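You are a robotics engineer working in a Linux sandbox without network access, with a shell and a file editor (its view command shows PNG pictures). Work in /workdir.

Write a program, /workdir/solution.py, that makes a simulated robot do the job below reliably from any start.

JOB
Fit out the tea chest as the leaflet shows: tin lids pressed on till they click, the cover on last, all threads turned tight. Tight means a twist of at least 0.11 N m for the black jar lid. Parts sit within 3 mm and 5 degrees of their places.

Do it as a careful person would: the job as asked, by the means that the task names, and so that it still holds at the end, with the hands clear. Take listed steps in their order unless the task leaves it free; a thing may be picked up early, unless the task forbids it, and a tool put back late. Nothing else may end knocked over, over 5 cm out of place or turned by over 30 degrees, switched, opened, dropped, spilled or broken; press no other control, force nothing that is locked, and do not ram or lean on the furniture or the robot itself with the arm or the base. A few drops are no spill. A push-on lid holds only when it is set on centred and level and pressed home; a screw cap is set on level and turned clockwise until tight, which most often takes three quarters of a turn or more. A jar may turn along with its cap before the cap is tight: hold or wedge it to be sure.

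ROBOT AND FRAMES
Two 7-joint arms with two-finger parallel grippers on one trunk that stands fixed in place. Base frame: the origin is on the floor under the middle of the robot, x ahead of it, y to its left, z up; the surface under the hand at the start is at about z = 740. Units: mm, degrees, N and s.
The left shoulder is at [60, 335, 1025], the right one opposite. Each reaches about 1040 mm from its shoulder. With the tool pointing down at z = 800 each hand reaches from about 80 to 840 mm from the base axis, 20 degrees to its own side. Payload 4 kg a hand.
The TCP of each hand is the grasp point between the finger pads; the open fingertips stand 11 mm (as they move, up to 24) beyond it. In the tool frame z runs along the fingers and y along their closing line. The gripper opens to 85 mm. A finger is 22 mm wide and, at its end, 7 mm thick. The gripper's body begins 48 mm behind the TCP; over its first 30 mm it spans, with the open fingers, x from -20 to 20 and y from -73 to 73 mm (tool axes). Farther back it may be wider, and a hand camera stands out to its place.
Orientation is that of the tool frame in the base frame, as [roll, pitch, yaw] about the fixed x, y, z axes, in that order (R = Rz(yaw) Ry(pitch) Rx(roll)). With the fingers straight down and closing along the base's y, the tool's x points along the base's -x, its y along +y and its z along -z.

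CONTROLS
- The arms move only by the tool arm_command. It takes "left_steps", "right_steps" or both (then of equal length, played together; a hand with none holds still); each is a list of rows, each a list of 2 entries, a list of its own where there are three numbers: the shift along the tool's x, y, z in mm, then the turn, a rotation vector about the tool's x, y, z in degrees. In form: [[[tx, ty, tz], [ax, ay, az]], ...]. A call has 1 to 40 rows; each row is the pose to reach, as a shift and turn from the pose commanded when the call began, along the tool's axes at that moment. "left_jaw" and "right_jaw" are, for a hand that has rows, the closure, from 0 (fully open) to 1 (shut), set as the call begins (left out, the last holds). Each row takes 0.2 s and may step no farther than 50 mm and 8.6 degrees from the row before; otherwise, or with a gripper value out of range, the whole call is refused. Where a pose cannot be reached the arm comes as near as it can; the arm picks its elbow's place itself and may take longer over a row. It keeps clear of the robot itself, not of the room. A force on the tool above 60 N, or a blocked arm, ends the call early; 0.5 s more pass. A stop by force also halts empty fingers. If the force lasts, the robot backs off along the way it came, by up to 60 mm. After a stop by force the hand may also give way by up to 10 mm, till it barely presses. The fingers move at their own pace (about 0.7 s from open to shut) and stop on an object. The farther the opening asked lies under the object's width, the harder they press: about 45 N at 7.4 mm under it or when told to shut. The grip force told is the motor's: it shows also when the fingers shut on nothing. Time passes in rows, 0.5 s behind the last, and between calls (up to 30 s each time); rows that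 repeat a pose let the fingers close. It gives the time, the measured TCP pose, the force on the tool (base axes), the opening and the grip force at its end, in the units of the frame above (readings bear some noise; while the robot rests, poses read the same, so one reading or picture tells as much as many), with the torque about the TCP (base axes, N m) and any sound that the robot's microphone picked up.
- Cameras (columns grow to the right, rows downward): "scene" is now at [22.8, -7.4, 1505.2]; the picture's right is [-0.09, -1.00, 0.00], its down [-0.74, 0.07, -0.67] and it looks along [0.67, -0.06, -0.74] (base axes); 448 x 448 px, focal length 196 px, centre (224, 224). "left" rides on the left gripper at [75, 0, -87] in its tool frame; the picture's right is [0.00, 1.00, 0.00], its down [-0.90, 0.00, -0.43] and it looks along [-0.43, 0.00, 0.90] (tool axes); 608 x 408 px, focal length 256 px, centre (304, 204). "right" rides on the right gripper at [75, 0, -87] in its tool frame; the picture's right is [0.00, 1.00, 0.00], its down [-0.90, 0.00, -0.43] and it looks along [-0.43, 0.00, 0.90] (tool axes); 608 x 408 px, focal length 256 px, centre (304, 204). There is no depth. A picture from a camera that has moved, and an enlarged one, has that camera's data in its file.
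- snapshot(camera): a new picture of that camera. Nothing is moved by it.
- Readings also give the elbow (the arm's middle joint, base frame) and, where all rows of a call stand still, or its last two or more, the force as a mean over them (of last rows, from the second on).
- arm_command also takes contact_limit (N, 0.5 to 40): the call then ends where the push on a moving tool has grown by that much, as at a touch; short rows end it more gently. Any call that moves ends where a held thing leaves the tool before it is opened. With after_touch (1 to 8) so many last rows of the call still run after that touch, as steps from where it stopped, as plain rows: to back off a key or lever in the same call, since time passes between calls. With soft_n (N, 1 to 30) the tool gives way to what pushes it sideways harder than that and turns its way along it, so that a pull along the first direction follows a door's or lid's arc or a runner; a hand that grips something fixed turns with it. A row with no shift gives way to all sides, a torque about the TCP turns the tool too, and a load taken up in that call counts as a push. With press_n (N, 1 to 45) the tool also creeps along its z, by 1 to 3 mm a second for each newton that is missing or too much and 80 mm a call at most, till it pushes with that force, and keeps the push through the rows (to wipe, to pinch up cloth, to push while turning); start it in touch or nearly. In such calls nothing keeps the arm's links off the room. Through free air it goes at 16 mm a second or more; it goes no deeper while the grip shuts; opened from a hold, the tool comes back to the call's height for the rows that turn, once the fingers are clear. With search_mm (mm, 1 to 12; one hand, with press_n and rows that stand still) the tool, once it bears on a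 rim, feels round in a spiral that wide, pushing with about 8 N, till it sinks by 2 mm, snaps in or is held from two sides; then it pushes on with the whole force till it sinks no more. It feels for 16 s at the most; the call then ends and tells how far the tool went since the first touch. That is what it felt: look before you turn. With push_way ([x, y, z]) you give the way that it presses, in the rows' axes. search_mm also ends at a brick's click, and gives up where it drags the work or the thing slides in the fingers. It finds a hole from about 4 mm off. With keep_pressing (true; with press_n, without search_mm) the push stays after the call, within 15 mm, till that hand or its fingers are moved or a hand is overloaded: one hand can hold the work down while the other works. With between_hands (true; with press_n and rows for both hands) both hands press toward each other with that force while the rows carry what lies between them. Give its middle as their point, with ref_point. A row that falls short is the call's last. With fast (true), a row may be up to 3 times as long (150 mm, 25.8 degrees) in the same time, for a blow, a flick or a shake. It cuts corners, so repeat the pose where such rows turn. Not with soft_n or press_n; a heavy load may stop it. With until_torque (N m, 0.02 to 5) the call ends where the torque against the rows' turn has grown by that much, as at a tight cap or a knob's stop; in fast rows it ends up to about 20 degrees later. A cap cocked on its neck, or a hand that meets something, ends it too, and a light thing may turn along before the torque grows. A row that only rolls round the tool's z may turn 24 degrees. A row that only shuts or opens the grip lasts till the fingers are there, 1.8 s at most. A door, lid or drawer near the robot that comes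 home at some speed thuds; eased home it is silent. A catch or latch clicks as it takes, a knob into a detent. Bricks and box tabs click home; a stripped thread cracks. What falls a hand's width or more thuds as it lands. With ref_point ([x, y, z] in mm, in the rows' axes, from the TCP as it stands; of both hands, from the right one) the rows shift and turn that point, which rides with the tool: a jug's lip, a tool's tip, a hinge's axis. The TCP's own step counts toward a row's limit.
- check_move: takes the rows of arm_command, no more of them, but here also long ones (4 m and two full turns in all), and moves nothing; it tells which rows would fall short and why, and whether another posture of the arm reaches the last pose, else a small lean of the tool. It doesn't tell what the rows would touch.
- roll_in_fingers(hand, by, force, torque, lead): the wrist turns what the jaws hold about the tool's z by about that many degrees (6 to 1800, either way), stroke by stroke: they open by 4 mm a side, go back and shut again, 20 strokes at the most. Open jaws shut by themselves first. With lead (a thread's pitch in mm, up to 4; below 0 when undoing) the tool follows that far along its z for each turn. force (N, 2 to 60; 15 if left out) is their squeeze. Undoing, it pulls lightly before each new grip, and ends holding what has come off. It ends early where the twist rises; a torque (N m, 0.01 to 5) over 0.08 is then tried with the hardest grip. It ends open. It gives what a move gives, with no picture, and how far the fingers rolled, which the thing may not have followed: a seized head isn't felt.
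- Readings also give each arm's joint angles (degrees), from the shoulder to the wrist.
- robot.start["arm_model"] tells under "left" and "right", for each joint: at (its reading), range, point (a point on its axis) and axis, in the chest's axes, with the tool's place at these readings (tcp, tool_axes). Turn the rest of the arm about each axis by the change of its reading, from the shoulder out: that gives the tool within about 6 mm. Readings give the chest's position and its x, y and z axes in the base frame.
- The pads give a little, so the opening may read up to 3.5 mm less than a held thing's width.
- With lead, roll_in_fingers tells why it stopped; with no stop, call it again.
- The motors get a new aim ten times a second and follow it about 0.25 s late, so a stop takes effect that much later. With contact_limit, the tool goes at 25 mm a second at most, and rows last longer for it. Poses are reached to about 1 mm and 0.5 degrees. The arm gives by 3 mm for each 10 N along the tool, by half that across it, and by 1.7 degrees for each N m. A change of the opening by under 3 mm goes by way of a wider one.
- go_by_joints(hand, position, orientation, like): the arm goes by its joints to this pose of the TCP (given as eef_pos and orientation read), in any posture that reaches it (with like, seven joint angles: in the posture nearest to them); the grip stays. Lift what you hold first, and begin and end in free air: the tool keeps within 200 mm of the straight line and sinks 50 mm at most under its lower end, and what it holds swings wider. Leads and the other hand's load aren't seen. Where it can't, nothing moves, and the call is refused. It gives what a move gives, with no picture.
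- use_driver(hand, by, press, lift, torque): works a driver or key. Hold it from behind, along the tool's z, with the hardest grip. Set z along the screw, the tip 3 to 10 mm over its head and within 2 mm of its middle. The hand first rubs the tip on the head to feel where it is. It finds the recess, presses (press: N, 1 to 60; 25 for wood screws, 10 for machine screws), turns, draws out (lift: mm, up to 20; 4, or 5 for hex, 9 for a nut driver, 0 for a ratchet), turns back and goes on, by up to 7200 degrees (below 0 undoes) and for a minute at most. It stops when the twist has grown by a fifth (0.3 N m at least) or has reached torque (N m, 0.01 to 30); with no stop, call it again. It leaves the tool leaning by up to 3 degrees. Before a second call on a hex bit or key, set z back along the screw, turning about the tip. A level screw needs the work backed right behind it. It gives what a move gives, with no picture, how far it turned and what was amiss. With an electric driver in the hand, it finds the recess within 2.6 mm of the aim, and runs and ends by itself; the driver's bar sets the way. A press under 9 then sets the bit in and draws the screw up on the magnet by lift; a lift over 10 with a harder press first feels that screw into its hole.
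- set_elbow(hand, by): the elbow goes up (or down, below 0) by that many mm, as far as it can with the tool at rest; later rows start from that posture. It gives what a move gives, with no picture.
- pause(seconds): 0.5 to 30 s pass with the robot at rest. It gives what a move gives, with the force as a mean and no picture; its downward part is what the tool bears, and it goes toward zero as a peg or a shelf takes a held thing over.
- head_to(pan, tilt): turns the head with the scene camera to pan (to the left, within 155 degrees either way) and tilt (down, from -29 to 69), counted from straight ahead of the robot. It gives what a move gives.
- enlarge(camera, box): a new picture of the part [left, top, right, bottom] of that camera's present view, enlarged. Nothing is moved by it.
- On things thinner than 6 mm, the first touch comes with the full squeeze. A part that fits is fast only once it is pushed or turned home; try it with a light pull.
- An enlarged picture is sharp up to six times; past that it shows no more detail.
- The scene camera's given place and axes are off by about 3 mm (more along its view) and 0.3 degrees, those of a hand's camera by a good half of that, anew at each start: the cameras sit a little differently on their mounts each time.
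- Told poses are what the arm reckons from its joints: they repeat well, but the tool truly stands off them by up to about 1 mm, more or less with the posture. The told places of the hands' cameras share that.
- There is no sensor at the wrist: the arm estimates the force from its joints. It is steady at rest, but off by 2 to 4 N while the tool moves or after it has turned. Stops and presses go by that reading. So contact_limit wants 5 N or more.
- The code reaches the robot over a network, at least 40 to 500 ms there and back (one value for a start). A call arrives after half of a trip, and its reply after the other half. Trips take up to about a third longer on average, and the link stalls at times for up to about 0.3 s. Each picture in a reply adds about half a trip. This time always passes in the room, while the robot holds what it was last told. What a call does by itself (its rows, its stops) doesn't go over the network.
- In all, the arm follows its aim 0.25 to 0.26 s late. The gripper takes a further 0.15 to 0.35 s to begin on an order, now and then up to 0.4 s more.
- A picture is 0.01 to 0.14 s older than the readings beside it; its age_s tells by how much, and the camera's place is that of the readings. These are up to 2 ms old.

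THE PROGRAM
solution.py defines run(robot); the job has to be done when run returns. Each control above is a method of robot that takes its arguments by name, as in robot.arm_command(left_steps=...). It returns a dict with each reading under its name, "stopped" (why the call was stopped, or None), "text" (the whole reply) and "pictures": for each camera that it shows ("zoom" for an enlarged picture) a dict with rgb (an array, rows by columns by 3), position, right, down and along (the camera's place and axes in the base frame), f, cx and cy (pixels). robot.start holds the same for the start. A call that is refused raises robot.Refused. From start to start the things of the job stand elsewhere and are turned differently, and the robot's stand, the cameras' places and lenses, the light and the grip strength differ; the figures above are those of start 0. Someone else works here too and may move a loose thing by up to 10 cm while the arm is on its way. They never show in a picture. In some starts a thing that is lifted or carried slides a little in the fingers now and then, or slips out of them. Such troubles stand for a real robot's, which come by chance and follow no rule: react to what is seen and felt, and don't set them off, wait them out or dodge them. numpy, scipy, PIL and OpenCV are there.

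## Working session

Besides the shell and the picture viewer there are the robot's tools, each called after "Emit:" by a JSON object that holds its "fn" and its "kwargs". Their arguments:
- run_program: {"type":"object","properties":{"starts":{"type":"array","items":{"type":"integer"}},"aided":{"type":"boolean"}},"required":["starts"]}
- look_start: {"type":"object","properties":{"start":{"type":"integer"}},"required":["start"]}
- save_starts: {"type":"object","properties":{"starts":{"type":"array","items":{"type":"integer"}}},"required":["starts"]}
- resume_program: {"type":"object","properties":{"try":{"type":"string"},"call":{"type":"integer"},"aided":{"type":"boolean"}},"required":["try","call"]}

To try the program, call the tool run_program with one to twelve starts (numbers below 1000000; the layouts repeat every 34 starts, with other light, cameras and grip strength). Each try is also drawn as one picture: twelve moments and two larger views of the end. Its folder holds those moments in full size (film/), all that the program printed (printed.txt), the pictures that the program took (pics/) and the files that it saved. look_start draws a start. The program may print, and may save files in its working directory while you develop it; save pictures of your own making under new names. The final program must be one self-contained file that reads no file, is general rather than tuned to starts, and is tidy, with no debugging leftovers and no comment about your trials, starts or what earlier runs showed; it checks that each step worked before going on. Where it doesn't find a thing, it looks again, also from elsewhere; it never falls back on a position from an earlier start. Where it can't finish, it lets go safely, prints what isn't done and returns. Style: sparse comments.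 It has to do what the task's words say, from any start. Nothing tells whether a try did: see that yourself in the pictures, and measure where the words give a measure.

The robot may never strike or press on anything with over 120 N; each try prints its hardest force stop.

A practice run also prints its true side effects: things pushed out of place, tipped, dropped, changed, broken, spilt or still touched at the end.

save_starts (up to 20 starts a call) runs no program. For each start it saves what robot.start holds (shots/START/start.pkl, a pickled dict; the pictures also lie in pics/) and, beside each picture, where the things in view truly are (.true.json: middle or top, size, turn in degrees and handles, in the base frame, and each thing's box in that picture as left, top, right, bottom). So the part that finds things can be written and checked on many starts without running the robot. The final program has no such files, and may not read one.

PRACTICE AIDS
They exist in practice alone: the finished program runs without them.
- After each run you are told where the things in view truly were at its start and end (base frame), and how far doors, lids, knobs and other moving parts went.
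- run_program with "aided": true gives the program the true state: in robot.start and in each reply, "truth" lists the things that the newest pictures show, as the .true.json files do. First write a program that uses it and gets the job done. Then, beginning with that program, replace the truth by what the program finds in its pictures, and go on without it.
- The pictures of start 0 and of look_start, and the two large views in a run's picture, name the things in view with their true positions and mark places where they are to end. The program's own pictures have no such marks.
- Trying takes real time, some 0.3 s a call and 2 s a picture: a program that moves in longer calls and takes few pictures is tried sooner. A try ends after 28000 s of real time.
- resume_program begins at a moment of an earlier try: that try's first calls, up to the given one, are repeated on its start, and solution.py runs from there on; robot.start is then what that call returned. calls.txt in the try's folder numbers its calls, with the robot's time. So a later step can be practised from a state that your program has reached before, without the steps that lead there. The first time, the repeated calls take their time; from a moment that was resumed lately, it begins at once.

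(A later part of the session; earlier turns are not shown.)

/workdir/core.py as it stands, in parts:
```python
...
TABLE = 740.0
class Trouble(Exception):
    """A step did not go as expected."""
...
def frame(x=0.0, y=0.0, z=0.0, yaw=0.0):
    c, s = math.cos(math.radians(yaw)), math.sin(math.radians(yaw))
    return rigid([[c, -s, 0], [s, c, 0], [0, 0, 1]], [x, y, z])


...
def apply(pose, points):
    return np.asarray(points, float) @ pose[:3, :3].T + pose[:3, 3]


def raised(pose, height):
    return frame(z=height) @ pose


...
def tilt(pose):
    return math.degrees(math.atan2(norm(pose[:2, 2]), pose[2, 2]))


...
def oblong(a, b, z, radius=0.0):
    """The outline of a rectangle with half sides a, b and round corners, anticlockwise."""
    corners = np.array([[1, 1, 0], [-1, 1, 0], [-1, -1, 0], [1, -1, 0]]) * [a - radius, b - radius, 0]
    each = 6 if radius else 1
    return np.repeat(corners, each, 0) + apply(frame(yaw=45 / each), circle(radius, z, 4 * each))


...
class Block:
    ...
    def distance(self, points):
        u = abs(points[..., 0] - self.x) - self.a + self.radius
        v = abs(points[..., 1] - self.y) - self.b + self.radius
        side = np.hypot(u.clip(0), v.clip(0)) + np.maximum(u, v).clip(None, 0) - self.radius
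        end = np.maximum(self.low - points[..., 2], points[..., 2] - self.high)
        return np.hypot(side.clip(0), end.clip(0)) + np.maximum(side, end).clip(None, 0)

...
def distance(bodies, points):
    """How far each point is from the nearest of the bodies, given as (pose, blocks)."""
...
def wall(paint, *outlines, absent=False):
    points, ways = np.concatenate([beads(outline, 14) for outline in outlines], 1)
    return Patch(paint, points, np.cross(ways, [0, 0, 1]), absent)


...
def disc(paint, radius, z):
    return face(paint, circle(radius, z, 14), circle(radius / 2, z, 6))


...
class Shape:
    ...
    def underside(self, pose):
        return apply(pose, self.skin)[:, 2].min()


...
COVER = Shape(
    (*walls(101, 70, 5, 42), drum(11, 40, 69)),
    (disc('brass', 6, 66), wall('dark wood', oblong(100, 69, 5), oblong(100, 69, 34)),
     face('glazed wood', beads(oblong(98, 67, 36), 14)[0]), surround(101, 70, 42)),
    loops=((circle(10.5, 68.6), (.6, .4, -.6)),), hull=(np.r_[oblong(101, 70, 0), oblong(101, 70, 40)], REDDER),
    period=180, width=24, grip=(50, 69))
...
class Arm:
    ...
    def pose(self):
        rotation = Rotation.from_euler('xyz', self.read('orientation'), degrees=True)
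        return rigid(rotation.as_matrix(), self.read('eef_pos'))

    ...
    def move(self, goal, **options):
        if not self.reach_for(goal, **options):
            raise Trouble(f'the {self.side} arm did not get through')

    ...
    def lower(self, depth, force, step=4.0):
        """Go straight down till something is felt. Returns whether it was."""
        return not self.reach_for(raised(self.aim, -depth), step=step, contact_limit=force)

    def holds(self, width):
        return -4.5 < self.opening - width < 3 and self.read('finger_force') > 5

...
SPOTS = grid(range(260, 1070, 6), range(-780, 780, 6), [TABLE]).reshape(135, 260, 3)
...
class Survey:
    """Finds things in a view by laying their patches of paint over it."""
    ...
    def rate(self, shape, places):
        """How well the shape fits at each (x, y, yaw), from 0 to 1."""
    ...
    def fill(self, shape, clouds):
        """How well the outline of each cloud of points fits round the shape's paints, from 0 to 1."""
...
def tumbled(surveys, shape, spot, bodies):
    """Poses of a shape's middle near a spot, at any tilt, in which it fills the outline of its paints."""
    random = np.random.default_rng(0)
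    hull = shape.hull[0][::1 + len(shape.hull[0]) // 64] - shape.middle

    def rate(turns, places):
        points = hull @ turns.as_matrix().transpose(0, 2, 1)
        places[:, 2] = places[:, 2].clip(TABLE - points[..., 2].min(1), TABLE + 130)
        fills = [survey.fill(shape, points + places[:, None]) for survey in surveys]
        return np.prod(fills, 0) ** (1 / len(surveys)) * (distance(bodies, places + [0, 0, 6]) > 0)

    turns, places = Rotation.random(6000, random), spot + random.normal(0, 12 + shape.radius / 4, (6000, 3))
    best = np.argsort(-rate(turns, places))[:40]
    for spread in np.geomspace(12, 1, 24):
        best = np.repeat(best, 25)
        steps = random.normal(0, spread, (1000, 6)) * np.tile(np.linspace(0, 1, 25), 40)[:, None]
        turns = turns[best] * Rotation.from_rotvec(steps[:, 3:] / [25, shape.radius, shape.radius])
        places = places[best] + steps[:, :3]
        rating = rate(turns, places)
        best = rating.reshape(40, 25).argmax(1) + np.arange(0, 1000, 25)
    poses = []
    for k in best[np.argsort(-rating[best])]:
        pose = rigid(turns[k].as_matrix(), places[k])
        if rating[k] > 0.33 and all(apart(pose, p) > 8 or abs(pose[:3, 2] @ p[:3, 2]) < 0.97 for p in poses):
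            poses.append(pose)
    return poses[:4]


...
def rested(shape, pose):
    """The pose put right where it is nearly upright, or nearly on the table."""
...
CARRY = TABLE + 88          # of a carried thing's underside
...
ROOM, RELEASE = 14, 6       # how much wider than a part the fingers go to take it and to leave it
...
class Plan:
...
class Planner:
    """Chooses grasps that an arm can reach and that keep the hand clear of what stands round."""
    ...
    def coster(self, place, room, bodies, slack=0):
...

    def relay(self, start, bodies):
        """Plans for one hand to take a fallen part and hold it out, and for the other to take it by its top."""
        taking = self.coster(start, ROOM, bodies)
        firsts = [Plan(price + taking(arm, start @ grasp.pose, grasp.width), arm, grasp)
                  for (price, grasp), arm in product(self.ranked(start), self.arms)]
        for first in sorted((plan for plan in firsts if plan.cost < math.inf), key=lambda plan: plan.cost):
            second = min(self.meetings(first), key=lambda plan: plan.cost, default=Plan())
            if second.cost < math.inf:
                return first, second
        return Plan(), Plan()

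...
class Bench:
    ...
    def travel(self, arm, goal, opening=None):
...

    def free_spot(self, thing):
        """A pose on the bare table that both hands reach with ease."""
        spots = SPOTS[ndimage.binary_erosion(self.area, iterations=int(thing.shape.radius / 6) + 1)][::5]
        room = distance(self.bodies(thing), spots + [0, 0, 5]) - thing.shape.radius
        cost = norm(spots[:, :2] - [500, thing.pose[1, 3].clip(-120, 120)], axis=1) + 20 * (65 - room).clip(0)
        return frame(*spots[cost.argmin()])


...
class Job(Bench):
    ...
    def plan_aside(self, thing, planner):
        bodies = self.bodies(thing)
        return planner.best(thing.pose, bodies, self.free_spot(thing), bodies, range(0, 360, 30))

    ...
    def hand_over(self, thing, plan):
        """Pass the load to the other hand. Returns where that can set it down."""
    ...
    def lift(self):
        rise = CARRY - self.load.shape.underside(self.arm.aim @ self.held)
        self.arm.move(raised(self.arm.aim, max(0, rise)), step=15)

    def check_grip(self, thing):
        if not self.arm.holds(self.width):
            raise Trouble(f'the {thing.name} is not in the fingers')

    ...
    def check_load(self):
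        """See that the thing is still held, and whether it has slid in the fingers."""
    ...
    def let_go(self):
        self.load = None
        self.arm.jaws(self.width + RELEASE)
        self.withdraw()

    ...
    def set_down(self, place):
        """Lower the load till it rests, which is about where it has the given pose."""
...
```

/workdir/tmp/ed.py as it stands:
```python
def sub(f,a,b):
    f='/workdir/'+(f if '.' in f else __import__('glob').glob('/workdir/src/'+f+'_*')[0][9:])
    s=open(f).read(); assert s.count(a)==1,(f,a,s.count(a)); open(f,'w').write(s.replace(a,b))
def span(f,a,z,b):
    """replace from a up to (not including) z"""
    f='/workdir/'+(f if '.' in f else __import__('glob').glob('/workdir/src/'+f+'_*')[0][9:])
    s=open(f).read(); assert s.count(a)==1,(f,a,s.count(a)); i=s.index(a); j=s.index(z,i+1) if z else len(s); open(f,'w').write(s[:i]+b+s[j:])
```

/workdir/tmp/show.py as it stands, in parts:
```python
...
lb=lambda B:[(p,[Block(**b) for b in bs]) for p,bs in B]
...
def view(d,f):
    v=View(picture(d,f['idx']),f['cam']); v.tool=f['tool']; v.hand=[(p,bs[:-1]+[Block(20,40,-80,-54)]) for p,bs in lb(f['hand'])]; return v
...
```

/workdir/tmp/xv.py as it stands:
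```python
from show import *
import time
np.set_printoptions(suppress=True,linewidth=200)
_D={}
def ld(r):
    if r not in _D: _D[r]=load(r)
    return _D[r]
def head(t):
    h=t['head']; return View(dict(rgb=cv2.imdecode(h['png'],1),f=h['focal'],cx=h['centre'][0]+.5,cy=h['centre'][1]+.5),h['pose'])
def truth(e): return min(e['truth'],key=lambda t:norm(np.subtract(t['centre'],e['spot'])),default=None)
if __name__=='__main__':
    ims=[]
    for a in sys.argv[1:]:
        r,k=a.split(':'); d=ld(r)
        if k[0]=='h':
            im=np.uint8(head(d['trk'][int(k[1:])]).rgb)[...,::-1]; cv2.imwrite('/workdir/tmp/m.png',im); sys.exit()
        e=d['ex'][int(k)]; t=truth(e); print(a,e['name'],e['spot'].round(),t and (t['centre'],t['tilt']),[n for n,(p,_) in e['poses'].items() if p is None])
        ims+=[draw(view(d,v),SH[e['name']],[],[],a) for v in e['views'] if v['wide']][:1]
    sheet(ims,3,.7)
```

```bash
cd /workdir && cat src/h_job.py; cat dev.py; cat tmp/inj.py; cat build.sh tmp/r.sh tmp/ed.py
```

```text
# ---------------------------------------------------------------- the job

ATTEMPTS = 8


def note(*words):
    pass


class Job(Bench):
    def find_chest(self):
        """Fix the chest with a hand camera, and put the head's error right for the other things."""
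        rough = self.chest.pose
        if not self.read_label(self.chest):
            raise Trouble('the front of the chest was not found')
        self.head_error = frame(*(self.chest.pose - rough)[:2, 3])
        for thing in self.parts:
            if thing.pose is not None:
                thing.pose = self.head_error @ thing.pose
                self.fixtures += [(thing.pose, [RACK_SLOT])] * bool(thing.shape.foot)

    def neighbours(self, thing):
        beside = [t for t in self.parts if t.placed and t not in (thing, thing.base) and not t.shape.foot]
        return [t.body for t in beside] + self.fixtures

    def bring(self, thing):
        """Take a thing to its place, by way of a nearer spot where no one grasp serves."""
        for _ in range(3):
            if thing.stands:
                break
            self.stand_up(thing)
            if not self.examine(thing, thing.pose[:3, 3]):
                raise Lost(thing)
        planner = Planner(self.arms, thing.shape)
        plan = self.plan_home(thing, planner)
        if plan.cost > (200 if thing.shape.foot else 45):
            detour = self.plan_aside(thing, planner)
            if detour.cost + 25 < plan.cost:
                note('DETOUR', thing.name, round(plan.cost, 1), round(detour.cost, 1), detour.goal[:2, 3])
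                self.pick(thing, detour)
                self.set_down(detour.goal)
                plan = self.plan_home(thing, planner)
        self.pick(thing, plan)
        self.insert(thing, inv(thing.home) @ plan.goal)

    def plan_home(self, thing, planner):
        if thing.reading and not self.read_label(thing):
            return Plan()
        turns = [0] if thing.shape.label else range(0, 360, thing.shape.period or 15)
        return planner.best(thing.pose, self.bodies(thing), thing.home, self.neighbours(thing), turns)

    def plan_aside(self, thing, planner):
        bodies = self.bodies(thing)
        return planner.best(thing.pose, bodies, self.free_spot(thing), bodies, range(0, 360, 30))

    def stand_up(self, thing):
        """Stand a fallen thing on a free spot, from hand to hand if one alone cannot turn it so far."""
        options = [*grasps(thing.shape), *pinches(thing.shape)]
        for grasp, failed in product(options, thing.failed_grips):
            grasp.cost += 20 * same_hold(thing.pose @ grasp.pose, failed)
        planner = Planner(self.arms, thing.shape, options)
        plan = self.plan_aside(thing, planner)
        first, second = planner.relay(thing.pose, self.bodies(thing))
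        note('STANDUP', thing.name, round(plan.cost, 1), round(first.cost, 1), round(second.cost, 1))
        if plan.cost > first.cost + 70:
            plan = first
        if plan.arm:
            thing.failed_grips.append(thing.pose @ plan.grasp.pose)
        self.pick(thing, plan)
        self.set_down(self.hand_over(thing, second) if plan is first else plan.goal)
        thing.failed_grips.pop()

    def hand_over(self, thing, plan):
        """Pass the load to the other hand. Returns where that can set it down."""
        giver, taker, grasp = self.arm, plan.arm, plan.grasp
        self.travel(giver, giver.ready)
        giver.swing_to(plan.goal @ inv(self.held))
        self.check_load()
        tool = giver.pose @ self.held @ grasp.pose
        if distance([(giver.pose, gripper(self.width))], apply(tool, hand_skin(grasp.width))).min() < 2:
            raise Trouble(f'the {thing.name} has slid too far')
        spot = self.free_spot(thing)
        cost = Planner(self.arms, thing.shape).coster(spot, RELEASE, self.bodies())
        onward = min((spot @ frame(yaw=turn) for turn in range(0, 360, 30)),
                     key=lambda place: cost(taker, place @ grasp.pose, grasp.width))
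        try:
            taker.swing_to(tool @ frame(z=-BACK))
            taker.move(tool @ frame(z=-50), opening=grasp.width + ROOM, dwell=3)
            taker.move(tool, step=5, contact_limit=10)
            taker.jaws(grasp.width - 10)
            if not taker.holds(grasp.width):
                raise Trouble(f'the {thing.name} did not go from hand to hand')
            self.arm, self.width, self.origin = taker, grasp.width, onward
            self.held = self.seen = inv(grasp.pose)
        finally:
            idle = giver if self.arm is taker else taker
            idle.jaws(idle.opening + ROOM)
            idle.reach_for(idle.aim @ frame(z=-BACK), step=20)
            idle.swing_to(idle.rest)
        self.travel(taker, taker.ready)
        self.check_load()
        return onward

    def grip(self, thing, plan):
        if not plan.arm:
            raise Trouble(f'no grasp serves for the {thing.name}')
        arm, grasp, self.width = plan.arm, plan.grasp.pose, plan.grasp.width
        note('PLAN', thing.name, round(plan.cost, 1), arm.side, round(lean(thing.pose @ grasp)))
        self.travel(arm, over(raised(thing.pose @ grasp, 45)), self.width + plan.room)
        self.sight(thing, 16, 12 if thing.shape is COVER else 5)
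        tool = thing.pose @ grasp
        drop = max(25, TABLE + 95 - tool[2, 3])
        arm.move(raised(tool, drop))
        if arm.lower(drop, 8, 5):
            raise Trouble(f'the fingers met something over the {thing.name}')
        self.sight(thing, 5, 3)
        if norm((thing.pose @ grasp - arm.pose)[:3, 3]) > 1.2:
            arm.settle(thing.pose @ grasp)
        arm.jaws(self.width - 10)
        self.check_grip(thing)
        view = self.look(thing.shape, thing.pose)
        self.sight(thing, 3, 2 if thing.stands else 6, view)
        return view

    def pick(self, thing, plan):
        view = self.grip(thing, plan)
        self.load, self.held, self.origin = thing, inv(view.tool) @ thing.pose, thing.pose
        self.seen = self.match_load(view, self.held).pose if thing.stands else self.held
        self.lift()
        self.check_load()

    def lift(self):
        rise = CARRY - self.load.shape.underside(self.arm.aim @ self.held)
        self.arm.move(raised(self.arm.aim, max(0, rise)), step=15)

    def check_grip(self, thing):
        if not self.arm.holds(self.width):
            raise Trouble(f'the {thing.name} is not in the fingers')

    def match_load(self, view, seen):
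        """Find the load in the fingers, given its last seen pose in the tool frame."""
        def model(eye):
            edges = edge_model(self.load.shape, eye)
            edges[2] *= lean(view.tool) < STEEP     # contrasts hold only against the table
            return edges

        pivot = view.tool @ frame(z=16)
        search, doubt = np.array([[6, 0, 6, 0, 6, 0], [3, .3, 2, .2, 4, .5]])
        found = align([view], model, view.tool @ seen, pivot, 0 * search, doubt, self.bodies())
        for pitch in (0, 12, -12, 24, -24):
            if found.share < (0.8 if pitch else 0.88):
                start = pivot @ twist([0, 0, 0, 0, pitch, 0]) @ frame(z=-16) @ seen
                other = align([view], model, start, pivot, search, doubt, self.bodies())
                found = other if other.share > found.share + 0.1 else found
        return replace(found, pose=inv(view.tool) @ found.pose)

    def check_load(self):
        """See that the thing is still held, and whether it has slid in the fingers."""
        thing = self.load
        self.check_grip(thing)
        found = self.match_load(self.look(thing.shape, self.arm.pose @ self.held), self.seen)
        if not found:
            raise Trouble(f'the {thing.name} sits askew in the fingers')
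        slide = found.pose @ inv(self.seen)
        if (abs(untwist(frame(z=-16) @ slide @ frame(z=16))) > [0.8, 1, 1.2, 2, 1.5, 2]).any():
            note('SLID', thing.name, untwist(frame(z=-16) @ slide @ frame(z=16)).round(1))
            self.held, self.seen = slide @ self.held, found.pose

    def let_go(self):
        self.load = None
        self.arm.jaws(self.width + RELEASE)
        self.withdraw()

    def withdraw(self):
        self.arm.move(raised(self.arm.aim, 30), step=12)
        self.arm.move(raised(self.arm.aim, 35), opening=FULL_OPENING, dwell=2)

    def set_down(self, place):
        """Lower the load till it rests, which is about where it has the given pose."""
        arm, thing = self.arm, self.load
        self.travel(arm, raised(place, CARRY - TABLE) @ inv(self.held))
        self.check_load()
        arm.move(raised(place, 70) @ inv(self.held))
        arm.lower(78, 7)
        self.check_grip(thing)
        thing.pose = place
        self.let_go()

    def line_up(self, thing, turn):
        """Bring the load just over its seat, by sight."""
        arm, base = self.arm, thing.base
        seated = thing.home @ turn @ inv(self.held)
        cost = Planner(self.arms, thing.shape).coster(thing.home, 0, self.neighbours(thing), slack=6)
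        if cost(arm, seated, self.width) == math.inf:
            raise Trouble(f'the {thing.name} has slid too far')
        self.travel(arm, aside(raised(seated, CARRY - thing.home[2, 3]), 0 if base is self.chest else -38))
        self.check_load()
        self.sight(self.chest, 10, 4, self.look())
        if base is self.chest:
            arm.move(raised(thing.home @ turn, thing.entry + 10) @ inv(self.held), step=15, dwell=1)
            self.refine(base, 1.5, 1, self.look())
        else:
            self.sight(base, 4, 4)

    def insert(self, thing, turn):
        arm = self.arm
        for nudge in ((0, 0), (0, 0), (0.8, 0.8), (-0.8, -0.8)):
            self.line_up(thing, turn)
            start = raised(thing.home @ frame(*nudge) @ turn, thing.entry + 4)
            if thing.base is not self.chest:
                arm.glide([(raised(start, up) @ inv(self.held), 0) for up in (10, 5)], step=15, dwell=1)
            arm.settle(start @ inv(self.held))
            arm.sounds = ''
            touched = arm.lower(thing.entry + 10 - thing.play, 8, 3)
            if thing.fixing == 'push' or not (touched or arm.heard_snap):
                self.check_load()
            self.check_grip(thing)
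            reached = arm.pose @ self.held
            note('LOWERED', thing.name, np.round(untwist(inv(thing.home @ turn) @ reached), 1))
            if (reached - thing.home)[2, 3] < thing.play + (4 if thing.fixing else 2.5) and tilt(reached) < 4:
                break
            self.lift()
            self.check_load()
        else:
            raise Trouble(f'the {thing.name} does not go in')
        thing.pose, thing.placed = frame(*reached[:2, 3], thing.home[2, 3], heading(reached)), True
        if thing.shape.radius < PITCH / 2 and (arm.heard_snap or not thing.fixing):
            self.centre(thing)
        thing.fast = arm.heard_snap or not thing.fixing
        self.let_go()

    def centre(self, thing):
        """Slide a held part, and the tin or jar that it is fixed on, to the middle of its cell."""
        turn = wrap(heading(thing.ideal) - heading(thing.pose), thing.shape.period) if thing.shape.period else 0
        goal = frame(*thing.ideal[:3, 3], heading(thing.pose) + turn)
        if apart(goal, thing.pose) > 0.5 or abs(turn) > 1:
            self.arm.move(goal @ inv(thing.pose) @ self.arm.aim)
            thing.pose = goal
        if thing.fixing:
            thing.base.pose = frame(*thing.base.home[:3, 3], heading(thing.base.pose))

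    def press(self, thing):
        """Press on a lid till it snaps, or on a divider till it is flush."""
        arm, top = self.arm, thing.shape.height
        opening = min(20, thing.shape.width - 8)
        tool = rigid(arm.aim[:3, :3], apply(thing.home, [0, 0, top])) @ frame(z=-fingertip(opening))
        tool = raised(tool, 11 * math.sin(math.radians(lean(tool))))
        arm.sounds = ''
        arm.move(raised(tool, 40), opening=opening, dwell=3)
        for force in (8, 20, 35):
            arm.move(raised(tool, thing.play + 8), step=12)
            arm.lower(thing.play + 14 + force / 3, force, 3)
            proud = (arm.pose - tool)[2, 3]
            note('PRESSED', thing.name, round(proud, 1))
            thing.fast = proud < 2 if thing.fixing == 'push' else arm.heard_snap or force > 30 and proud < 0.5
            if thing.fast:
                break
        self.withdraw()
        if not thing.fast:
            thing.placed, thing.dropped = False, thing.home[:3, 3]
            raise Trouble(f'the {thing.name} does not go home')

    def screw(self, cap):
        """Turn the cap tight, with the square jar wedged in its cell, and set the jar straight again."""
        around = self.neighbours(cap)
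        self.grip(cap, Planner(self.arms, CAP, grasps(CAP, [0])).best(cap.pose, around, cap.pose, around, [-90], 8))
        checkpoint(self, 'screw')
        arm, rolled, stiff = self.arm, 0, False
        while not stiff and rolled < 1200:
            angle, stiff = arm.roll_load(540)
            rolled += max(angle, 100)
        cap.fast = stiff and rolled > 240
        if not cap.fast:
            if stiff:
                arm.roll_load(-rolled - 60)
            cap.placed, cap.dropped = False, cap.home[:3, 3]
            raise Trouble(f'the {cap.name} does not take the thread')
        arm.jaws(CAP.width - 10)
        for turn in (4, -7):
            arm.play([arm.aim @ frame(yaw=turn * share) for share in np.linspace(0.2, 1, 5)])
            note('TORQUE', arm.read('torque'))
        cap.pose = frame(*arm.pose[:2, 3], cap.home[2, 3])
        self.centre(cap)
        self.let_go()

    def confirm(self, thing):
        """See that a thing is in its place. Returns whether it sits true."""
        if thing.shape is not COVER:
            self.sight(self.chest, 8, 8 if thing.shape is CAP else 3)
        if thing.fixing == 'snap' and thing.fast:
            thing.pose = thing.home
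        elif not self.refine(thing, 4, 6 if thing.shape is JAR else 3) and not (thing.fixing and thing.fast):
            raise Lost(thing)
        note('RESULT', thing.name, np.round(untwist(inv(thing.ideal) @ thing.pose), 1))
        turn = wrap(heading(thing.ideal) - heading(thing.pose), thing.shape.period or 1)
        return apart(thing.pose, thing.ideal) < 1.7 and abs(turn) < 3

    def straighten(self, thing):
        """Take hold of a part that stands loose in its cell, and set it in the middle."""
        around = self.neighbours(thing)
        plan = Planner(self.arms, thing.shape).best(thing.pose, around, thing.pose, around, [0], 8)
        if plan.arm and not thing.fixing and thing.shape.radius < PITCH * 0.6:
            note('STRAIGHTEN', thing.name)
            self.grip(thing, plan)
            self.sight(self.chest, 2, 1, self.look())
            self.centre(thing)
            self.let_go()

    def recover(self):
        """Put back what is in the fingers and get the hand clear."""
        arm, thing = self.arm, self.load
        if thing and arm.holds(self.width):
            thing.dropped = self.origin[:3, 3]
            self.lift()
            self.set_down(self.origin)
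        elif arm:
            if thing:
                thing.dropped, self.load = arm.pose[:3, 3], None
            arm.jaws(arm.opening + 10)
            arm.reach_for(over(arm.aim), step=15)

    def at_home(self, thing):
        """Whether a thing has fallen into its place. One with a label still has to come out again."""
        thing.pose, thing.placed, thing.reading = thing.home, True, None
        self.travel(*self.viewpoint(thing), FULL_OPENING)
        found = self.match(thing, 4, 6)
        thing.pose = found.pose if found.share > 0.65 else None
        thing.placed = thing.pose is not None and not thing.shape.label
        thing.fast = thing.placed and not thing.fixing
        return thing.pose is not None

    def track_down(self, thing, surveys):
        """Examine the spots where a thing may be. If that finds nothing, go by the survey."""
        surveyed, home = (thing.pose, thing.reading), thing.home[:3, 3]
        spots = [] if thing.pose is None else [thing.pose[:3, 3]]
        spots += [*islice(self.traces(thing, surveys), 4), home]
        if thing.dropped is not None:
            spots.append(thing.dropped)
            costs = np.arange(len(spots)) + norm((spots - thing.dropped)[:, :2], axis=1) / 70
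            spots = [spots[k] for k in np.argsort(costs)]
            if thing.shape.loops and norm((thing.dropped - home)[:2]) < 60 and self.at_home(thing):
                return
        for k, spot in enumerate(spots):
            with suppress(Trouble):
                if all(norm((spot - other)[:2]) > 35 for other in spots[:k]) and self.examine(thing, spot):
                    return
        thing.pose, thing.reading = surveyed
        if thing.pose is None:
            raise Lost(thing)

    def locate(self, thing, attempt):
        """Find a thing again: standing on the table, in its place, or wherever it may have fallen."""
        surveys = self.survey(closely=attempt > 2 and thing.pose is None, afresh=attempt % 4 == 3)
        if self.chest.reading:
            self.find_chest()
        if thing.placed:
            self.travel(*self.viewpoint(thing), FULL_OPENING)
            self.confirm(thing)
        elif thing.pose is None or thing.dropped is not None or attempt > 1:
            self.track_down(thing, surveys)

    def fit(self, thing):
        for attempt in range(ATTEMPTS):
            try:
                if attempt:
                    self.recover()
                    checkpoint(self, f'{thing.name} {attempt}')
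                if attempt or thing.pose is None:
                    self.locate(thing, attempt)
                if not thing.placed:
                    self.bring(thing)
                if thing.fixing == 'screw' and not thing.fast:
                    thing.pose[2, 3] = thing.home[2, 3] + thing.play
                    self.screw(thing)
                elif thing.fixing and not thing.fast:
                    self.press(thing)
                if not self.confirm(thing):
                    self.straighten(thing)
                    self.confirm(thing)
                return
            except Lost as lost:
                last = lost
                if lost.thing is thing:
                    thing.pose, thing.placed, thing.fast = None, False, False
                self.chest_moved = lost.thing is self.chest
            except (Trouble, self.robot.Refused) as trouble:
                last = trouble
        raise Trouble(last)

    def run(self):
        try:
            for self.arm in self.arms:
                self.park()
            self.steps()
        except (Trouble, self.robot.Refused) as trouble:
            print(f'Stopped: {trouble}. Not done:', ', '.join(t.name for t in self.parts if not t.fast))
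            for step in (self.recover, self.park):
                with suppress(Trouble, self.robot.Refused):
                    step()

    def steps(self):
        for thing in self.parts:
            if not thing.placed:
                checkpoint(self, thing.name)
                self.fit(thing)
        self.park()


def run(robot):
    Job(robot).run()


# ================= development wrapper (not part of the final program)
import pickle as _pk, time as _time, traceback as _tb
np.set_printoptions(suppress=True)
_LOG = open('log.txt', 'w'); _FITS = []; _PICS = []; _CALLS = []; _ST = dict(n=0, truth={}, pic=-1, job=None)
def note(*w): print(*w, file=_LOG, flush=True)
def _r(v, n=1): return np.round(np.array(v, float), n).tolist()
class _Robot:
    def __init__(s, r): s.r = r; s.start = r.start; s.Refused = r.Refused; s.tr(r.start)
    def tr(s, rep):
        for t in rep.get('truth') or []:
            n = t['name']
            if n == 'short divider':
                old = [k for k in _ST['truth'] if k.startswith(n)]
                d = {k: norm(np.subtract(_ST['truth'][k]['centre'], t['centre'])) for k in old}
                n = min(d, key=d.get) if d and (len(d) == 2 or min(d.values()) < 10) else n + str(len(old))
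            _ST['truth'][n] = t
    def __getattr__(s, name):
        def call(**kw):
            _ST['n'] += 1
            try: rep = getattr(s.r, name)(**kw)
            except s.r.Refused as e:
                note('REFUSED', name, str(e)[:200]); _CALLS.append((name, kw, str(e))); raise
            s.tr(rep)
            pics = {}
            for k, p in rep.get('pictures', {}).items():
                _ST['pic'] += 1; p['idx'] = _ST['pic']; pics[k] = {a: b for a, b in p.items() if a != 'rgb'}
                _PICS.append(dict(pics[k], cam=kw.get('camera'), call=_ST['n'], truth=rep.get('truth')))
            _CALLS.append((name, kw, dict(rep, pictures=pics)))
            h = kw.get('hand') or ('left' if 'left_steps' in kw else 'right' if 'right_steps' in kw else None)
            if h and 'clock' in rep:
                extra = [l[:230] for l in rep['text'].split('\n') if not l.startswith(('clock', 'left_', 'right_', 'chest ', 'head pan')) and 'joints allow' not in l]
                extra = ['TOUCH' if 'changed by as much' in l else l for l in extra]
                o = {k.replace(h + '_', ''): (round(v, 2) if isinstance(v, float) else v) for k, v in kw.items() if 'steps' not in k and k != 'hand'}
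                note(f"  #{_ST['n']} t{rep['clock']} {h[0]}", '' if name == 'arm_command' else name, len(kw.get(h + '_steps', [])), o or '', rep[h + '_eef_pos'], 'F', rep[h + '_force'], 'w', rep[h + '_width'], rep[h + '_finger_force'], 'q', [int(a) for a in rep[h + '_joint angles']][2:], *extra)
            return rep
        return call
_vi = View.__init__
def _view_init(self, picture, *a, **k):
    _vi(self, picture, *a, **k); self.idx = picture.get('idx', -1)
View.__init__ = _view_init
_em = edge_model
def edge_model(shape, eye):
    _ST['shape'] = _ST['shape'] or shape; return _em(shape, eye)
_gm = group_model
def group_model(members, eye):
    _ST['members'] = [(p, _name(s), bool(s.hull)) for p, s in members]; return _gm(members, eye)
def _name(s):
    j = _ST['job']; return next(t.name for t in (j.chest, *j.parts) if t.shape.blocks is s.blocks)
_al = align
def align(views, model, pose, pivot, search, doubt, bodies=(), **k):
    view = views[0]
    _ST['shape'] = _ST['members'] = None; t = _time.process_time()
    m = _al(views, model, pose, pivot, search, doubt, bodies, **k)
    j = _ST['job']; name = 'fingers'
    if _ST['shape'] is not None: name = _name(_ST['shape'])
    d = untwist(inv(pivot) @ m.pose @ inv(pose) @ pivot)
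    if _ST.get('quiet'): return m
    note(f'    fit{len(_FITS)} p{view.idx} {name}{" HELD" if doubt[4] else ""} d', _r(d, 2), 'at', _r(m.pose[:3, 3]), round(heading(m.pose), 1), f'share {m.share:.2f} n {m.count}', '' if m else 'BAD', f'{_time.process_time()-t:.1f}s')
    bl = lambda B: [(p, [vars(b) for b in bs]) for p, bs in B]
    _FITS.append(dict(idx=view.idx, name=name, members=_ST['members'], call=_ST['n'], cam=view.pose, tool=view.tool, hand=bl(view.hand), pose=pose, pivot=pivot, search=search, doubt=doubt, bodies=bl(bodies), out=m.pose, share=m.share, count=m.count))
    return m
_mf = match_fallen
def match_fallen(views, shape, middles, bodies):
    _ST['quiet'] = 1; m = _mf(views, shape, middles, bodies); _ST['quiet'] = 0
    if m.pose is not None: align(views[:1], partial(group_model, [(frame(), shape)]), m.pose, frame(), np.zeros(6), np.zeros(6), bodies)
    return m
_EX = []; _VIEWS = []; _TRK = []
_bl = lambda B: [(p, [vars(b) for b in bs]) for p, bs in B]
_pv = lambda v: dict(idx=v.idx, cam=v.pose, tool=v.tool, hand=_bl(v.hand))
def _tname(n):
    w = n.split()
    return {'strainer': 'strainer basket', 'cover': 'chest cover'}.get(n) or ('short divider' if 'short' in n else f'{w[0]} tea tin' if w[-1] == 'tin' else f'{w[0]} tin lid' if w[-1] == 'lid' and len(w) == 2 else n)
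_lk = Bench.look
def _look(self, *a, **k):
    v = _lk(self, *a, **k); _VIEWS.append(dict(_pv(v), wide=not a)); return v
Bench.look = _look
_ex = Bench.examine
def _examine(self, thing, spot, *a):
    n = len(_VIEWS); e = dict(name=thing.name, spot=np.array(spot), bodies=_bl(self.bodies(thing)), poses={t.name: (t.pose, t.placed) for t in (self.chest, *self.parts)})
    try: return _ex(self, thing, spot, *a)
    finally: _EX.append(dict(e, views=_VIEWS[n:], out=thing.pose, truth=[t for k, t in _ST['truth'].items() if k.startswith(_tname(thing.name))]))
Bench.examine = _examine
_td = Job.track_down
def _track(self, thing, surveys):
    v = surveys[0].view
    _TRK.append(dict(name=thing.name, dropped=thing.dropped, head=dict(png=cv2.imencode('.png', np.uint8(v.rgb))[1], pose=v.pose, focal=v.focal, centre=v.centre), area=self.area, poses={t.name: (t.pose, t.placed) for t in (self.chest, *self.parts)}, truth=dict(_ST['truth']), fixtures=_bl(self.fixtures)))
    return _td(self, thing, surveys)
Job.track_down = _track
_ji = Job.__init__
def _job_init(self, robot):
    _ST['job'] = self; _ji(self, robot)
Job.__init__ = _job_init
_ti = Trouble.__init__
def _tr_init(self, *a):
    note('TROUBLE', *a); _ti(self, *a); _ST['troubles'] = _ST.get('troubles', 0) + 1
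    if _ST['troubles'] > _ST.get('limit', 99): raise RuntimeError('too many troubles')
Trouble.__init__ = _tr_init
_CP = {}
def checkpoint(job, tag):
    import copy
    note('CHECKPOINT', tag, 'call', _ST['n'])
    bl = lambda B: [(p, [vars(b) for b in bs]) for p, bs in B]
    _CP[tag] = copy.deepcopy(dict(n=_ST['n'], things=[(t.pose, t.placed, t.reading and t.reading.votes, t.dropped) for t in (job.chest, *job.parts)], area=job.area, fixtures=bl(job.fixtures), rack=[], head_error=job.head_error,
        arm=job.arm and job.arm.side, load=job.load and job.load.name, held=job.held, aims=[a.aim for a in job.arms], cams=[(c.offset, c.mount, c.trust) for c in job.cameras.values()], replies=[{k: v for k, v in a.reply.items() if k != 'pictures'} for a in job.arms]))
def _restore(robot, folder, tag):
    d = _pk.load(open(f'/workdir/runs/{folder}/dev.pkl', 'rb')); c = d['cp'][tag]
    robot.start = _ST['start'] = d['start']; job = Job(robot); _ST['n'] = c['n']
    for t, (t.pose, t.placed, v, t.dropped) in ((t, (*x, None)[:4]) for t, x in zip((job.chest, *job.parts), c['things'])):
        t.fast = t.placed
        if v is not None: t.reading = LabelReading(t.shape.label); t.reading.votes = v
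    lb = lambda B: [(p, [Block(**b) for b in bs]) for p, bs in B]
    job.area, job.fixtures, job.head_error, job.held = c['area'], lb(c['fixtures']) + lb(c['rack']), c['head_error'], c['held']
    job.arm = next((a for a in job.arms if a.side == c['arm']), None); job.load = next((t for t in job.parts if t.name == c['load']), None)
    for a, aim, rep, cam in zip(job.arms, c['aims'], c['replies'], c['cams']):
        a.aim, a.reply = aim, rep; k = job.cameras[a]; k.offset, k.mount, k.trust = cam
    job.by = {t.name: t for t in job.parts}
    return job
_run = run
def run(robot):
    try: _run(_Robot(robot))
    except Exception: note(_tb.format_exc()); print(_tb.format_exc()[-200:])
    finally: _pk.dump(dict(fits=_FITS, pics=_PICS, calls=_CALLS, start=_ST.get('start', robot.start), cp=_CP, ex=_EX, trk=_TRK), open('dev.pkl', 'wb'))

# ---- test harness: opens the fingers during some carries, to practise the recovery
_P = dict(p=0.35, rng=None, todo={}, only=None)
_play = Arm.play
def _inj(self, poses, opening=None, **o):
    job = _ST['job']; t = job.load
    if _P['rng'] is None: _P['rng'] = np.random.default_rng(int(abs(self.robot.start['left_eef_pos'][0]) * 10) + _P.get('seed', 0))
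    rng = _P['rng']
    if t is None or self is not job.arm or opening is not None or 'contact_limit' in o or len(poses) < 7: return _play(self, poses, opening, **o)
    if t.name not in _P['todo']:
        p = _P['p'] if _P['only'] is None else float(t.name in _P['only'])
        _P['todo'][t.name] = (0 if rng.random() < .25 else 1) if rng.random() < p else -1
    _P['todo'][t.name] -= 1
    if _P['todo'][t.name] != -1: return _play(self, poses, opening, **o)
    k = max(1, int(len(poses) * rng.uniform(.3, 1)) - 2)
    note('INJECT', t.name, k, len(poses), poses[k][:3, 3].round())
    _play(self, poses[:k]); _play(self, poses[k:k + 3], job.width + 6); _play(self, [self.aim], job.width - 10)
    return False
Arm.play = _inj
#!/bin/sh
cd /workdir; cat src/*.py > core.py; cat core.py "$@" > solution.py; python3 -m py_compile solution.py && wc -l core.py
#!/bin/sh
# r.sh RUN TAG [RUN TAG ...]
cd /workdir; echo "_RES=[]" > tmp/res0.py
while [ -n "$1" ]; do echo "_RES.append(('$1','$2'))" >> tmp/res0.py; grep -H "CHECKPOINT $2 call" runs/$1/log.txt; shift 2; done
./build.sh dev.py tmp/res0.py ${X:-tmp/res.py}
def sub(f,a,b):
    f='/workdir/'+(f if '.' in f else __import__('glob').glob('/workdir/src/'+f+'_*')[0][9:])
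    s=open(f).read(); assert s.count(a)==1,(f,a,s.count(a)); open(f,'w').write(s.replace(a,b))
def span(f,a,z,b):
    """replace from a up to (not including) z"""
    f='/workdir/'+(f if '.' in f else __import__('glob').glob('/workdir/src/'+f+'_*')[0][9:])
    s=open(f).read(); assert s.count(a)==1,(f,a,s.count(a)); i=s.index(a); j=s.index(z,i+1) if z else len(s); open(f,'w').write(s[:i]+b+s[j:])
```

```bash
cd /workdir/tmp && cat tx.py && cat > e1.py <<'EOF'
from ed import *
span('g','    def free_spot(self, thing):',None,'''    def free_spots(self, thing):
        """A few poses on the bare table, those with room round them and in easy reach first."""
        radius = thing.shape.radius
        spots = SPOTS[ndimage.binary_erosion(self.area, iterations=int(radius / 6) + 1)][::5]
        cramped = (max(90, radius + 20) - distance(self.bodies(thing), spots + [0, 0, 5])).clip(0)
        cost = norm(spots[:, :2] - [500, thing.pose[1, 3].clip(-120, 120)], axis=1) + 20 * cramped
        for _ in range(3):
            spot = spots[cost.argmin()]
            cost[norm(spots - spot, axis=1) < 100] = math.inf
            yield frame(*spot)


''')
span('h','    def plan_aside(','    def stand_up','''    def plan_aside(self, thing, planner):
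        bodies, best = self.bodies(thing), Plan()
        for spot in self.free_spots(thing):
            if best.cost > 60:
                plan = planner.best(thing.pose, bodies, spot, bodies, range(0, 360, 30))
                best = plan if plan.cost + 5 < best.cost else best
        return best

''')
span('h','        spot = self.free_spot(thing)\n','        try:\n            taker','''        onward = Planner(self.arms, thing.shape).berth(taker, grasp, self.free_spots(thing), self.bodies())
''')
sub('f','    def relay(self','''    def berth(self, arm, grasp, spots, bodies):
        """The pose at one of the spots in which an arm can best leave a part that it holds."""
        for spot in spots:
            cost = self.coster(spot, RELEASE, bodies)
            costs = {turn: cost(arm, spot @ frame(yaw=turn) @ grasp.pose, grasp.width) for turn in range(0, 360, 30)}
            if min(costs.values()) < math.inf:
                return spot @ frame(yaw=min(costs, key=costs.get))
        raise Trouble('no free spot is in reach')

    def relay(self''')
span('h','    def set_down(self, place):','    def line_up','''    def carry_over(self, place):
        self.travel(self.arm, raised(place, CARRY - TABLE) @ inv(self.held))
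        self.check_load()
        self.arm.move(raised(place, 70) @ inv(self.held))

    def put_down(self):
        """Lower the load till it rests, and leave it there."""
        arm, thing = self.arm, self.load
        arm.lower(thing.shape.underside(arm.aim @ self.held) - TABLE + 8, 7)
        self.check_grip(thing)
        thing.pose = rested(thing.shape, arm.pose @ self.held)
        self.let_go()

''')
sub('h','''                self.set_down(detour.goal)
''','''                self.carry_over(detour.goal)
                self.put_down()
''')
sub('h','''        self.set_down(self.hand_over(thing, second) if plan is first else plan.goal)
''','''        self.carry_over(self.hand_over(thing, second) if plan is first else plan.goal)
        self.put_down()
''')
sub('h','''            thing.dropped = self.origin[:3, 3]
            self.lift()
            self.set_down(self.origin)
''','''            with suppress(Trouble, self.robot.Refused):
                self.lift()
                self.carry_over(self.origin)
            self.check_grip(thing)
            thing.dropped = arm.pose[:3, 3]
            self.put_down()
''')
EOF
python3 e1.py && cd .. && ./build.sh dev.py && grep -n "set_down\|free_spot" core.py
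```

```text
"""offline examine: run:k ..."""
from xv import *
from multiprocessing import Pool
def one(a):
    r,k=a.split(':'); d=ld(r); e=d['ex'][int(k)]; sh=SH[e['name']]; B=lb(e['bodies']); t0=time.time()
    S=[Survey(view(d,v),B) for v in e['views'] if v['wide']]; Z=[view(d,v) for v in e['views'] if not v['wide']]
    P=[frame(*e['spot'][:2],775)]
    for n in range(1,len(S)+1): P=P and tumbled(S[:n],sh,P[0][:3,3],B)
    m=match_fallen(Z,sh,P,B); t=truth(e); p=m.pose
    txt=f"{a} {e['name']} truth {t and (t['centre'],t['tilt'])} cands {[(q[:3,3].round().tolist(),round(tilt(q))) for q in P[:2]]} -> "+(f"{m.share:.2f} {apply(p,[0,0,sh.height/2]).round(1)} {tilt(p):.0f}" if p is not None else 'none')+f' {time.time()-t0:.0f}s'
    return txt,draw(Z[-1],sh,[(q@frame(*-sh.middle),(0,0,255)) for q in P[:1]]+[(p,(255,0,255))]*(p is not None),[],a[3:]) if Z else None
with Pool(2) as P: R=P.map(one,sys.argv[1:])
print('\n'.join(r[0] for r in R)); sheet([r[1] for r in R if r[1] is not None],3,.7)
1892 core.py
1463:    def free_spots(self, thing):
1529:        for spot in self.free_spots(thing):
1562:        onward = Planner(self.arms, thing.shape).berth(taker, grasp, self.free_spots(thing), self.bodies())
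```

```bash
cd /workdir/tmp && cat xv.py && cat > tc.py <<'EOF'
from xv import *
d=ld('029_start36')
for k,e in enumerate(d['ex']): print(k,e['name'],e['spot'],len(e['views']),truth(e))
e=d['ex'][0]; sh=SH[e['name']]; B=lb(e['bodies'])
S=[Survey(view(d,v),B) for v in e['views'] if v['wide']]
t=truth(e); hull=sh.hull[0]-sh.middle
for yaw in (t['turned'] if 'turned' in t else t['turn'],):
  for a in (0,90):
    P=frame(*t['centre'][:2],760,yaw+a); print(a,S[0].fill(sh,apply(P,hull)[None]))
import cv2
s=S[0]; ims=[np.uint8(s.view.rgb)[...,::-1]]+[cv2.cvtColor(np.uint8(255*s.plain[p]),cv2.COLOR_GRAY2BGR) for p in ('dark wood','glazed wood','brass')]
cv2.imwrite('m.png',np.vstack([np.hstack(ims[:2]),np.hstack(ims[2:])]))
EOF
OMP_NUM_THREADS=1 python3 tc.py
```

```text
from show import *
import time
np.set_printoptions(suppress=True,linewidth=200)
_D={}
def ld(r):
    if r not in _D: _D[r]=load(r)
    return _D[r]
def head(t):
    h=t['head']; return View(dict(rgb=cv2.imdecode(h['png'],1),f=h['focal'],cx=h['centre'][0]+.5,cy=h['centre'][1]+.5),h['pose'])
def truth(e): return min(e['truth'],key=lambda t:norm(np.subtract(t['centre'],e['spot'])),default=None)
if __name__=='__main__':
    ims=[]
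    for a in sys.argv[1:]:
        r,k=a.split(':'); d=ld(r)
        if k[0]=='h':
            im=np.uint8(head(d['trk'][int(k[1:])]).rgb)[...,::-1]; cv2.imwrite('/workdir/tmp/m.png',im); sys.exit()
        e=d['ex'][int(k)]; t=truth(e); print(a,e['name'],e['spot'].round(),t and (t['centre'],t['tilt']),[n for n,(p,_) in e['poses'].items() if p is None])
        ims+=[draw(view(d,v),SH[e['name']],[],[],a) for v in e['views'] if v['wide']][:1]
    sheet(ims,3,.7)
0 cover [956.53333333 265.2        740.        ] 5 {'name': 'chest cover', 'centre': [953.0, 263.0, 774.0], 'size': [202.0, 140.0, 69.0], 'yaw': 99.0, 'tilt': 0, 'foot_top_z': [740.0, 809.0]}
1 cover [728. 120. 740.] 6 {'name': 'chest cover', 'centre': [953.0, 263.0, 774.0], 'size': [202.0, 140.0, 69.0], 'yaw': 99.0, 'tilt': 0, 'foot_top_z': [740.0, 809.0]}
2 cover [717.64123857  46.58862947 780.        ] 6 {'name': 'chest cover', 'centre': [953.0, 263.0, 774.0], 'size': [202.0, 140.0, 69.0], 'yaw': 99.0, 'tilt': 0, 'foot_top_z': [740.0, 809.0]}Traceback (most recent call last):
  File "/workdir/tmp/tc.py", line 7, in <module>
    for yaw in (t['turned'] if 'turned' in t else t['turn'],):
                                                  ~^^^^^^^^
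KeyError: 'turn'
```

```bash
cd /workdir/tmp && sed -i "s/for yaw in (t\['turned'\].*/for yaw in (t['yaw'],):/" tc.py && cat >> tc.py <<'EOF'
P=[frame(*e['spot'][:2],775)]
for n in range(1,len(S)+1):
    P=P and tumbled(S[:n],sh,P[0][:3,3],B); print(n,[(q[:3,3].round().tolist(),round(tilt(q))) for q in P], [s.fill(sh,apply(frame(*t['centre'][:2],760,t['yaw']),hull)[None]) for s in S])
cv2.imwrite('m.png',np.vstack([np.hstack([np.uint8(s.view.rgb)[...,::-1]]+[cv2.cvtColor(np.uint8(255*s.plain[p]),cv2.COLOR_GRAY2BGR) for p in ('dark wood','glazed wood')]) for s in S])[::2,::2])
EOF
OMP_NUM_THREADS=1 python3 tc.py | cut -c1-300
```

```text
0 cover [956.53333333 265.2        740.        ] 5 {'name': 'chest cover', 'centre': [953.0, 263.0, 774.0], 'size': [202.0, 140.0, 69.0], 'yaw': 99.0, 'tilt': 0, 'foot_top_z': [740.0, 809.0]}
1 cover [728. 120. 740.] 6 {'name': 'chest cover', 'centre': [953.0, 263.0, 774.0], 'size': [202.0, 140.0, 69.0], 'yaw': 99.0, 'tilt': 0, 'foot_top_z': [740.0, 809.0]}
2 cover [717.64123857  46.58862947 780.        ] 6 {'name': 'chest cover', 'centre': [953.0, 263.0, 774.0], 'size': [202.0, 140.0, 69.0], 'yaw': 99.0, 'tilt': 0, 'foot_top_z': [740.0, 809.0]}
0 [0.63085273]
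90 [0.29163293]
1 [([943.0, 264.0, 781.0], 168), ([930.0, 293.0, 814.0], 146), ([847.0, 270.0, 848.0], 121), ([876.0, 286.0, 817.0], 72)] [array([0.63085273]), array([0.52977397]), array([0.1909384])]
2 [([858.0, 277.0, 813.0], 57), ([871.0, 263.0, 831.0], 72), ([934.0, 266.0, 796.0], 18), ([937.0, 255.0, 788.0], 16)] [array([0.63085273]), array([0.52977397]), array([0.1909384])]
3 [] [array([0.63085273]), array([0.52977397]), array([0.1909384])]
```

View /workdir/tmp/m.png

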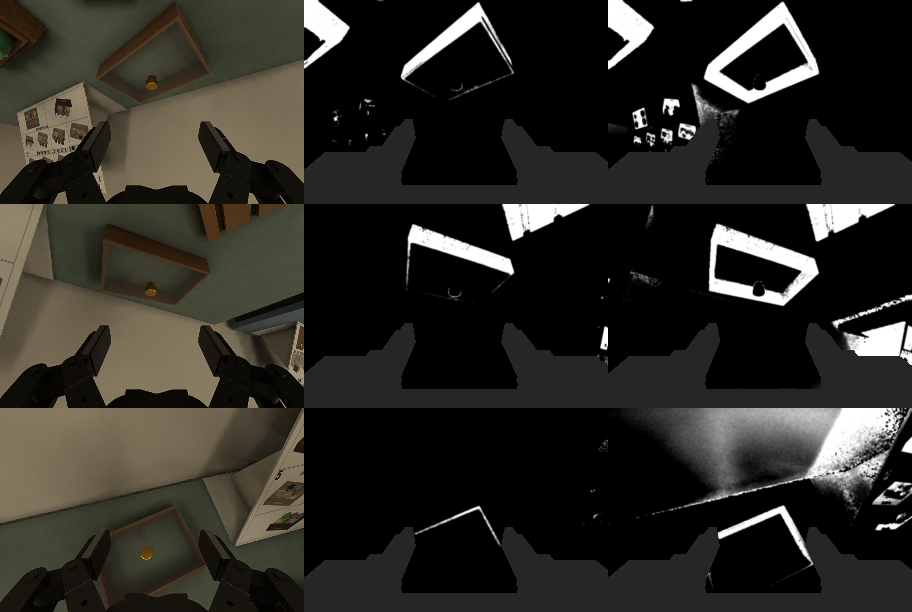

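```bash
cd /workdir/tmp && cat > e1.py <<'EOF'
from ed import *
sub('b','''    (disc('brass', 6, 66), wall('dark wood', oblong(100, 69, 5), oblong(100, 69, 34)),''','''    (disc('brass', 6, 66), wall('glazed wood', oblong(100, 69, 5), oblong(100, 69, 34)),''')
sub('e','''    best = np.argsort(-rate(turns, places))[:40]
''','''    if shape is COVER:      # too flat to fall over
        turns = Rotation.from_euler('xyz', random.normal(0, [0.2, 0.2, 9], (6000, 3)))
    best = np.argsort(-rate(turns, places))[:40]
''')
sub('e','''steps[:, 3:] / [25, shape.radius, shape.radius]''','''steps[:, 3:] / [max(25, *hull[:, 1]), shape.radius, shape.radius]''')
EOF
python3 e1.py; ../build.sh dev.py; OMP_NUM_THREADS=1 python3 tc.py | cut -c1-300 | tail -5;  OMP_NUM_THREADS=1 python3 tx.py 029_start36:0 029_start36:1 029_start36:2
```

```text
1894 core.py
0 [0.72591734]
90 [0.28608763]
1 [([953.0, 264.0, 764.0], 1), ([941.0, 265.0, 784.0], 12), ([931.0, 260.0, 803.0], 19), ([929.0, 296.0, 794.0], 16)] [array([0.72591734]), array([0.57724719]), array([0.16186831])]
2 [([953.0, 263.0, 762.0], 0), ([942.0, 258.0, 777.0], 8), ([933.0, 265.0, 794.0], 16), ([946.0, 293.0, 765.0], 1)] [array([0.72591734]), array([0.57724719]), array([0.16186831])]
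3 [([951.0, 263.0, 765.0], 2), ([953.0, 247.0, 766.0], 2), ([942.0, 257.0, 777.0], 8), ([928.0, 230.0, 810.0], 27)] [array([0.72591734]), array([0.57724719]), array([0.16186831])]
029_start36:0 cover truth ([953.0, 263.0, 774.0], 0) cands [([951.0, 263.0, 765.0], 2), ([953.0, 247.0, 766.0], 2)] -> 1.00 [953.3 263.9 747.3] 180 72s
029_start36:1 cover truth ([953.0, 263.0, 774.0], 0) cands [([717.0, 52.0, 782.0], 11), ([717.0, 47.0, 783.0], 4)] -> none 100s
029_start36:2 cover truth ([953.0, 263.0, 774.0], 0) cands [([716.0, 49.0, 783.0], 15), ([720.0, 50.0, 784.0], 12)] -> none 69s
```

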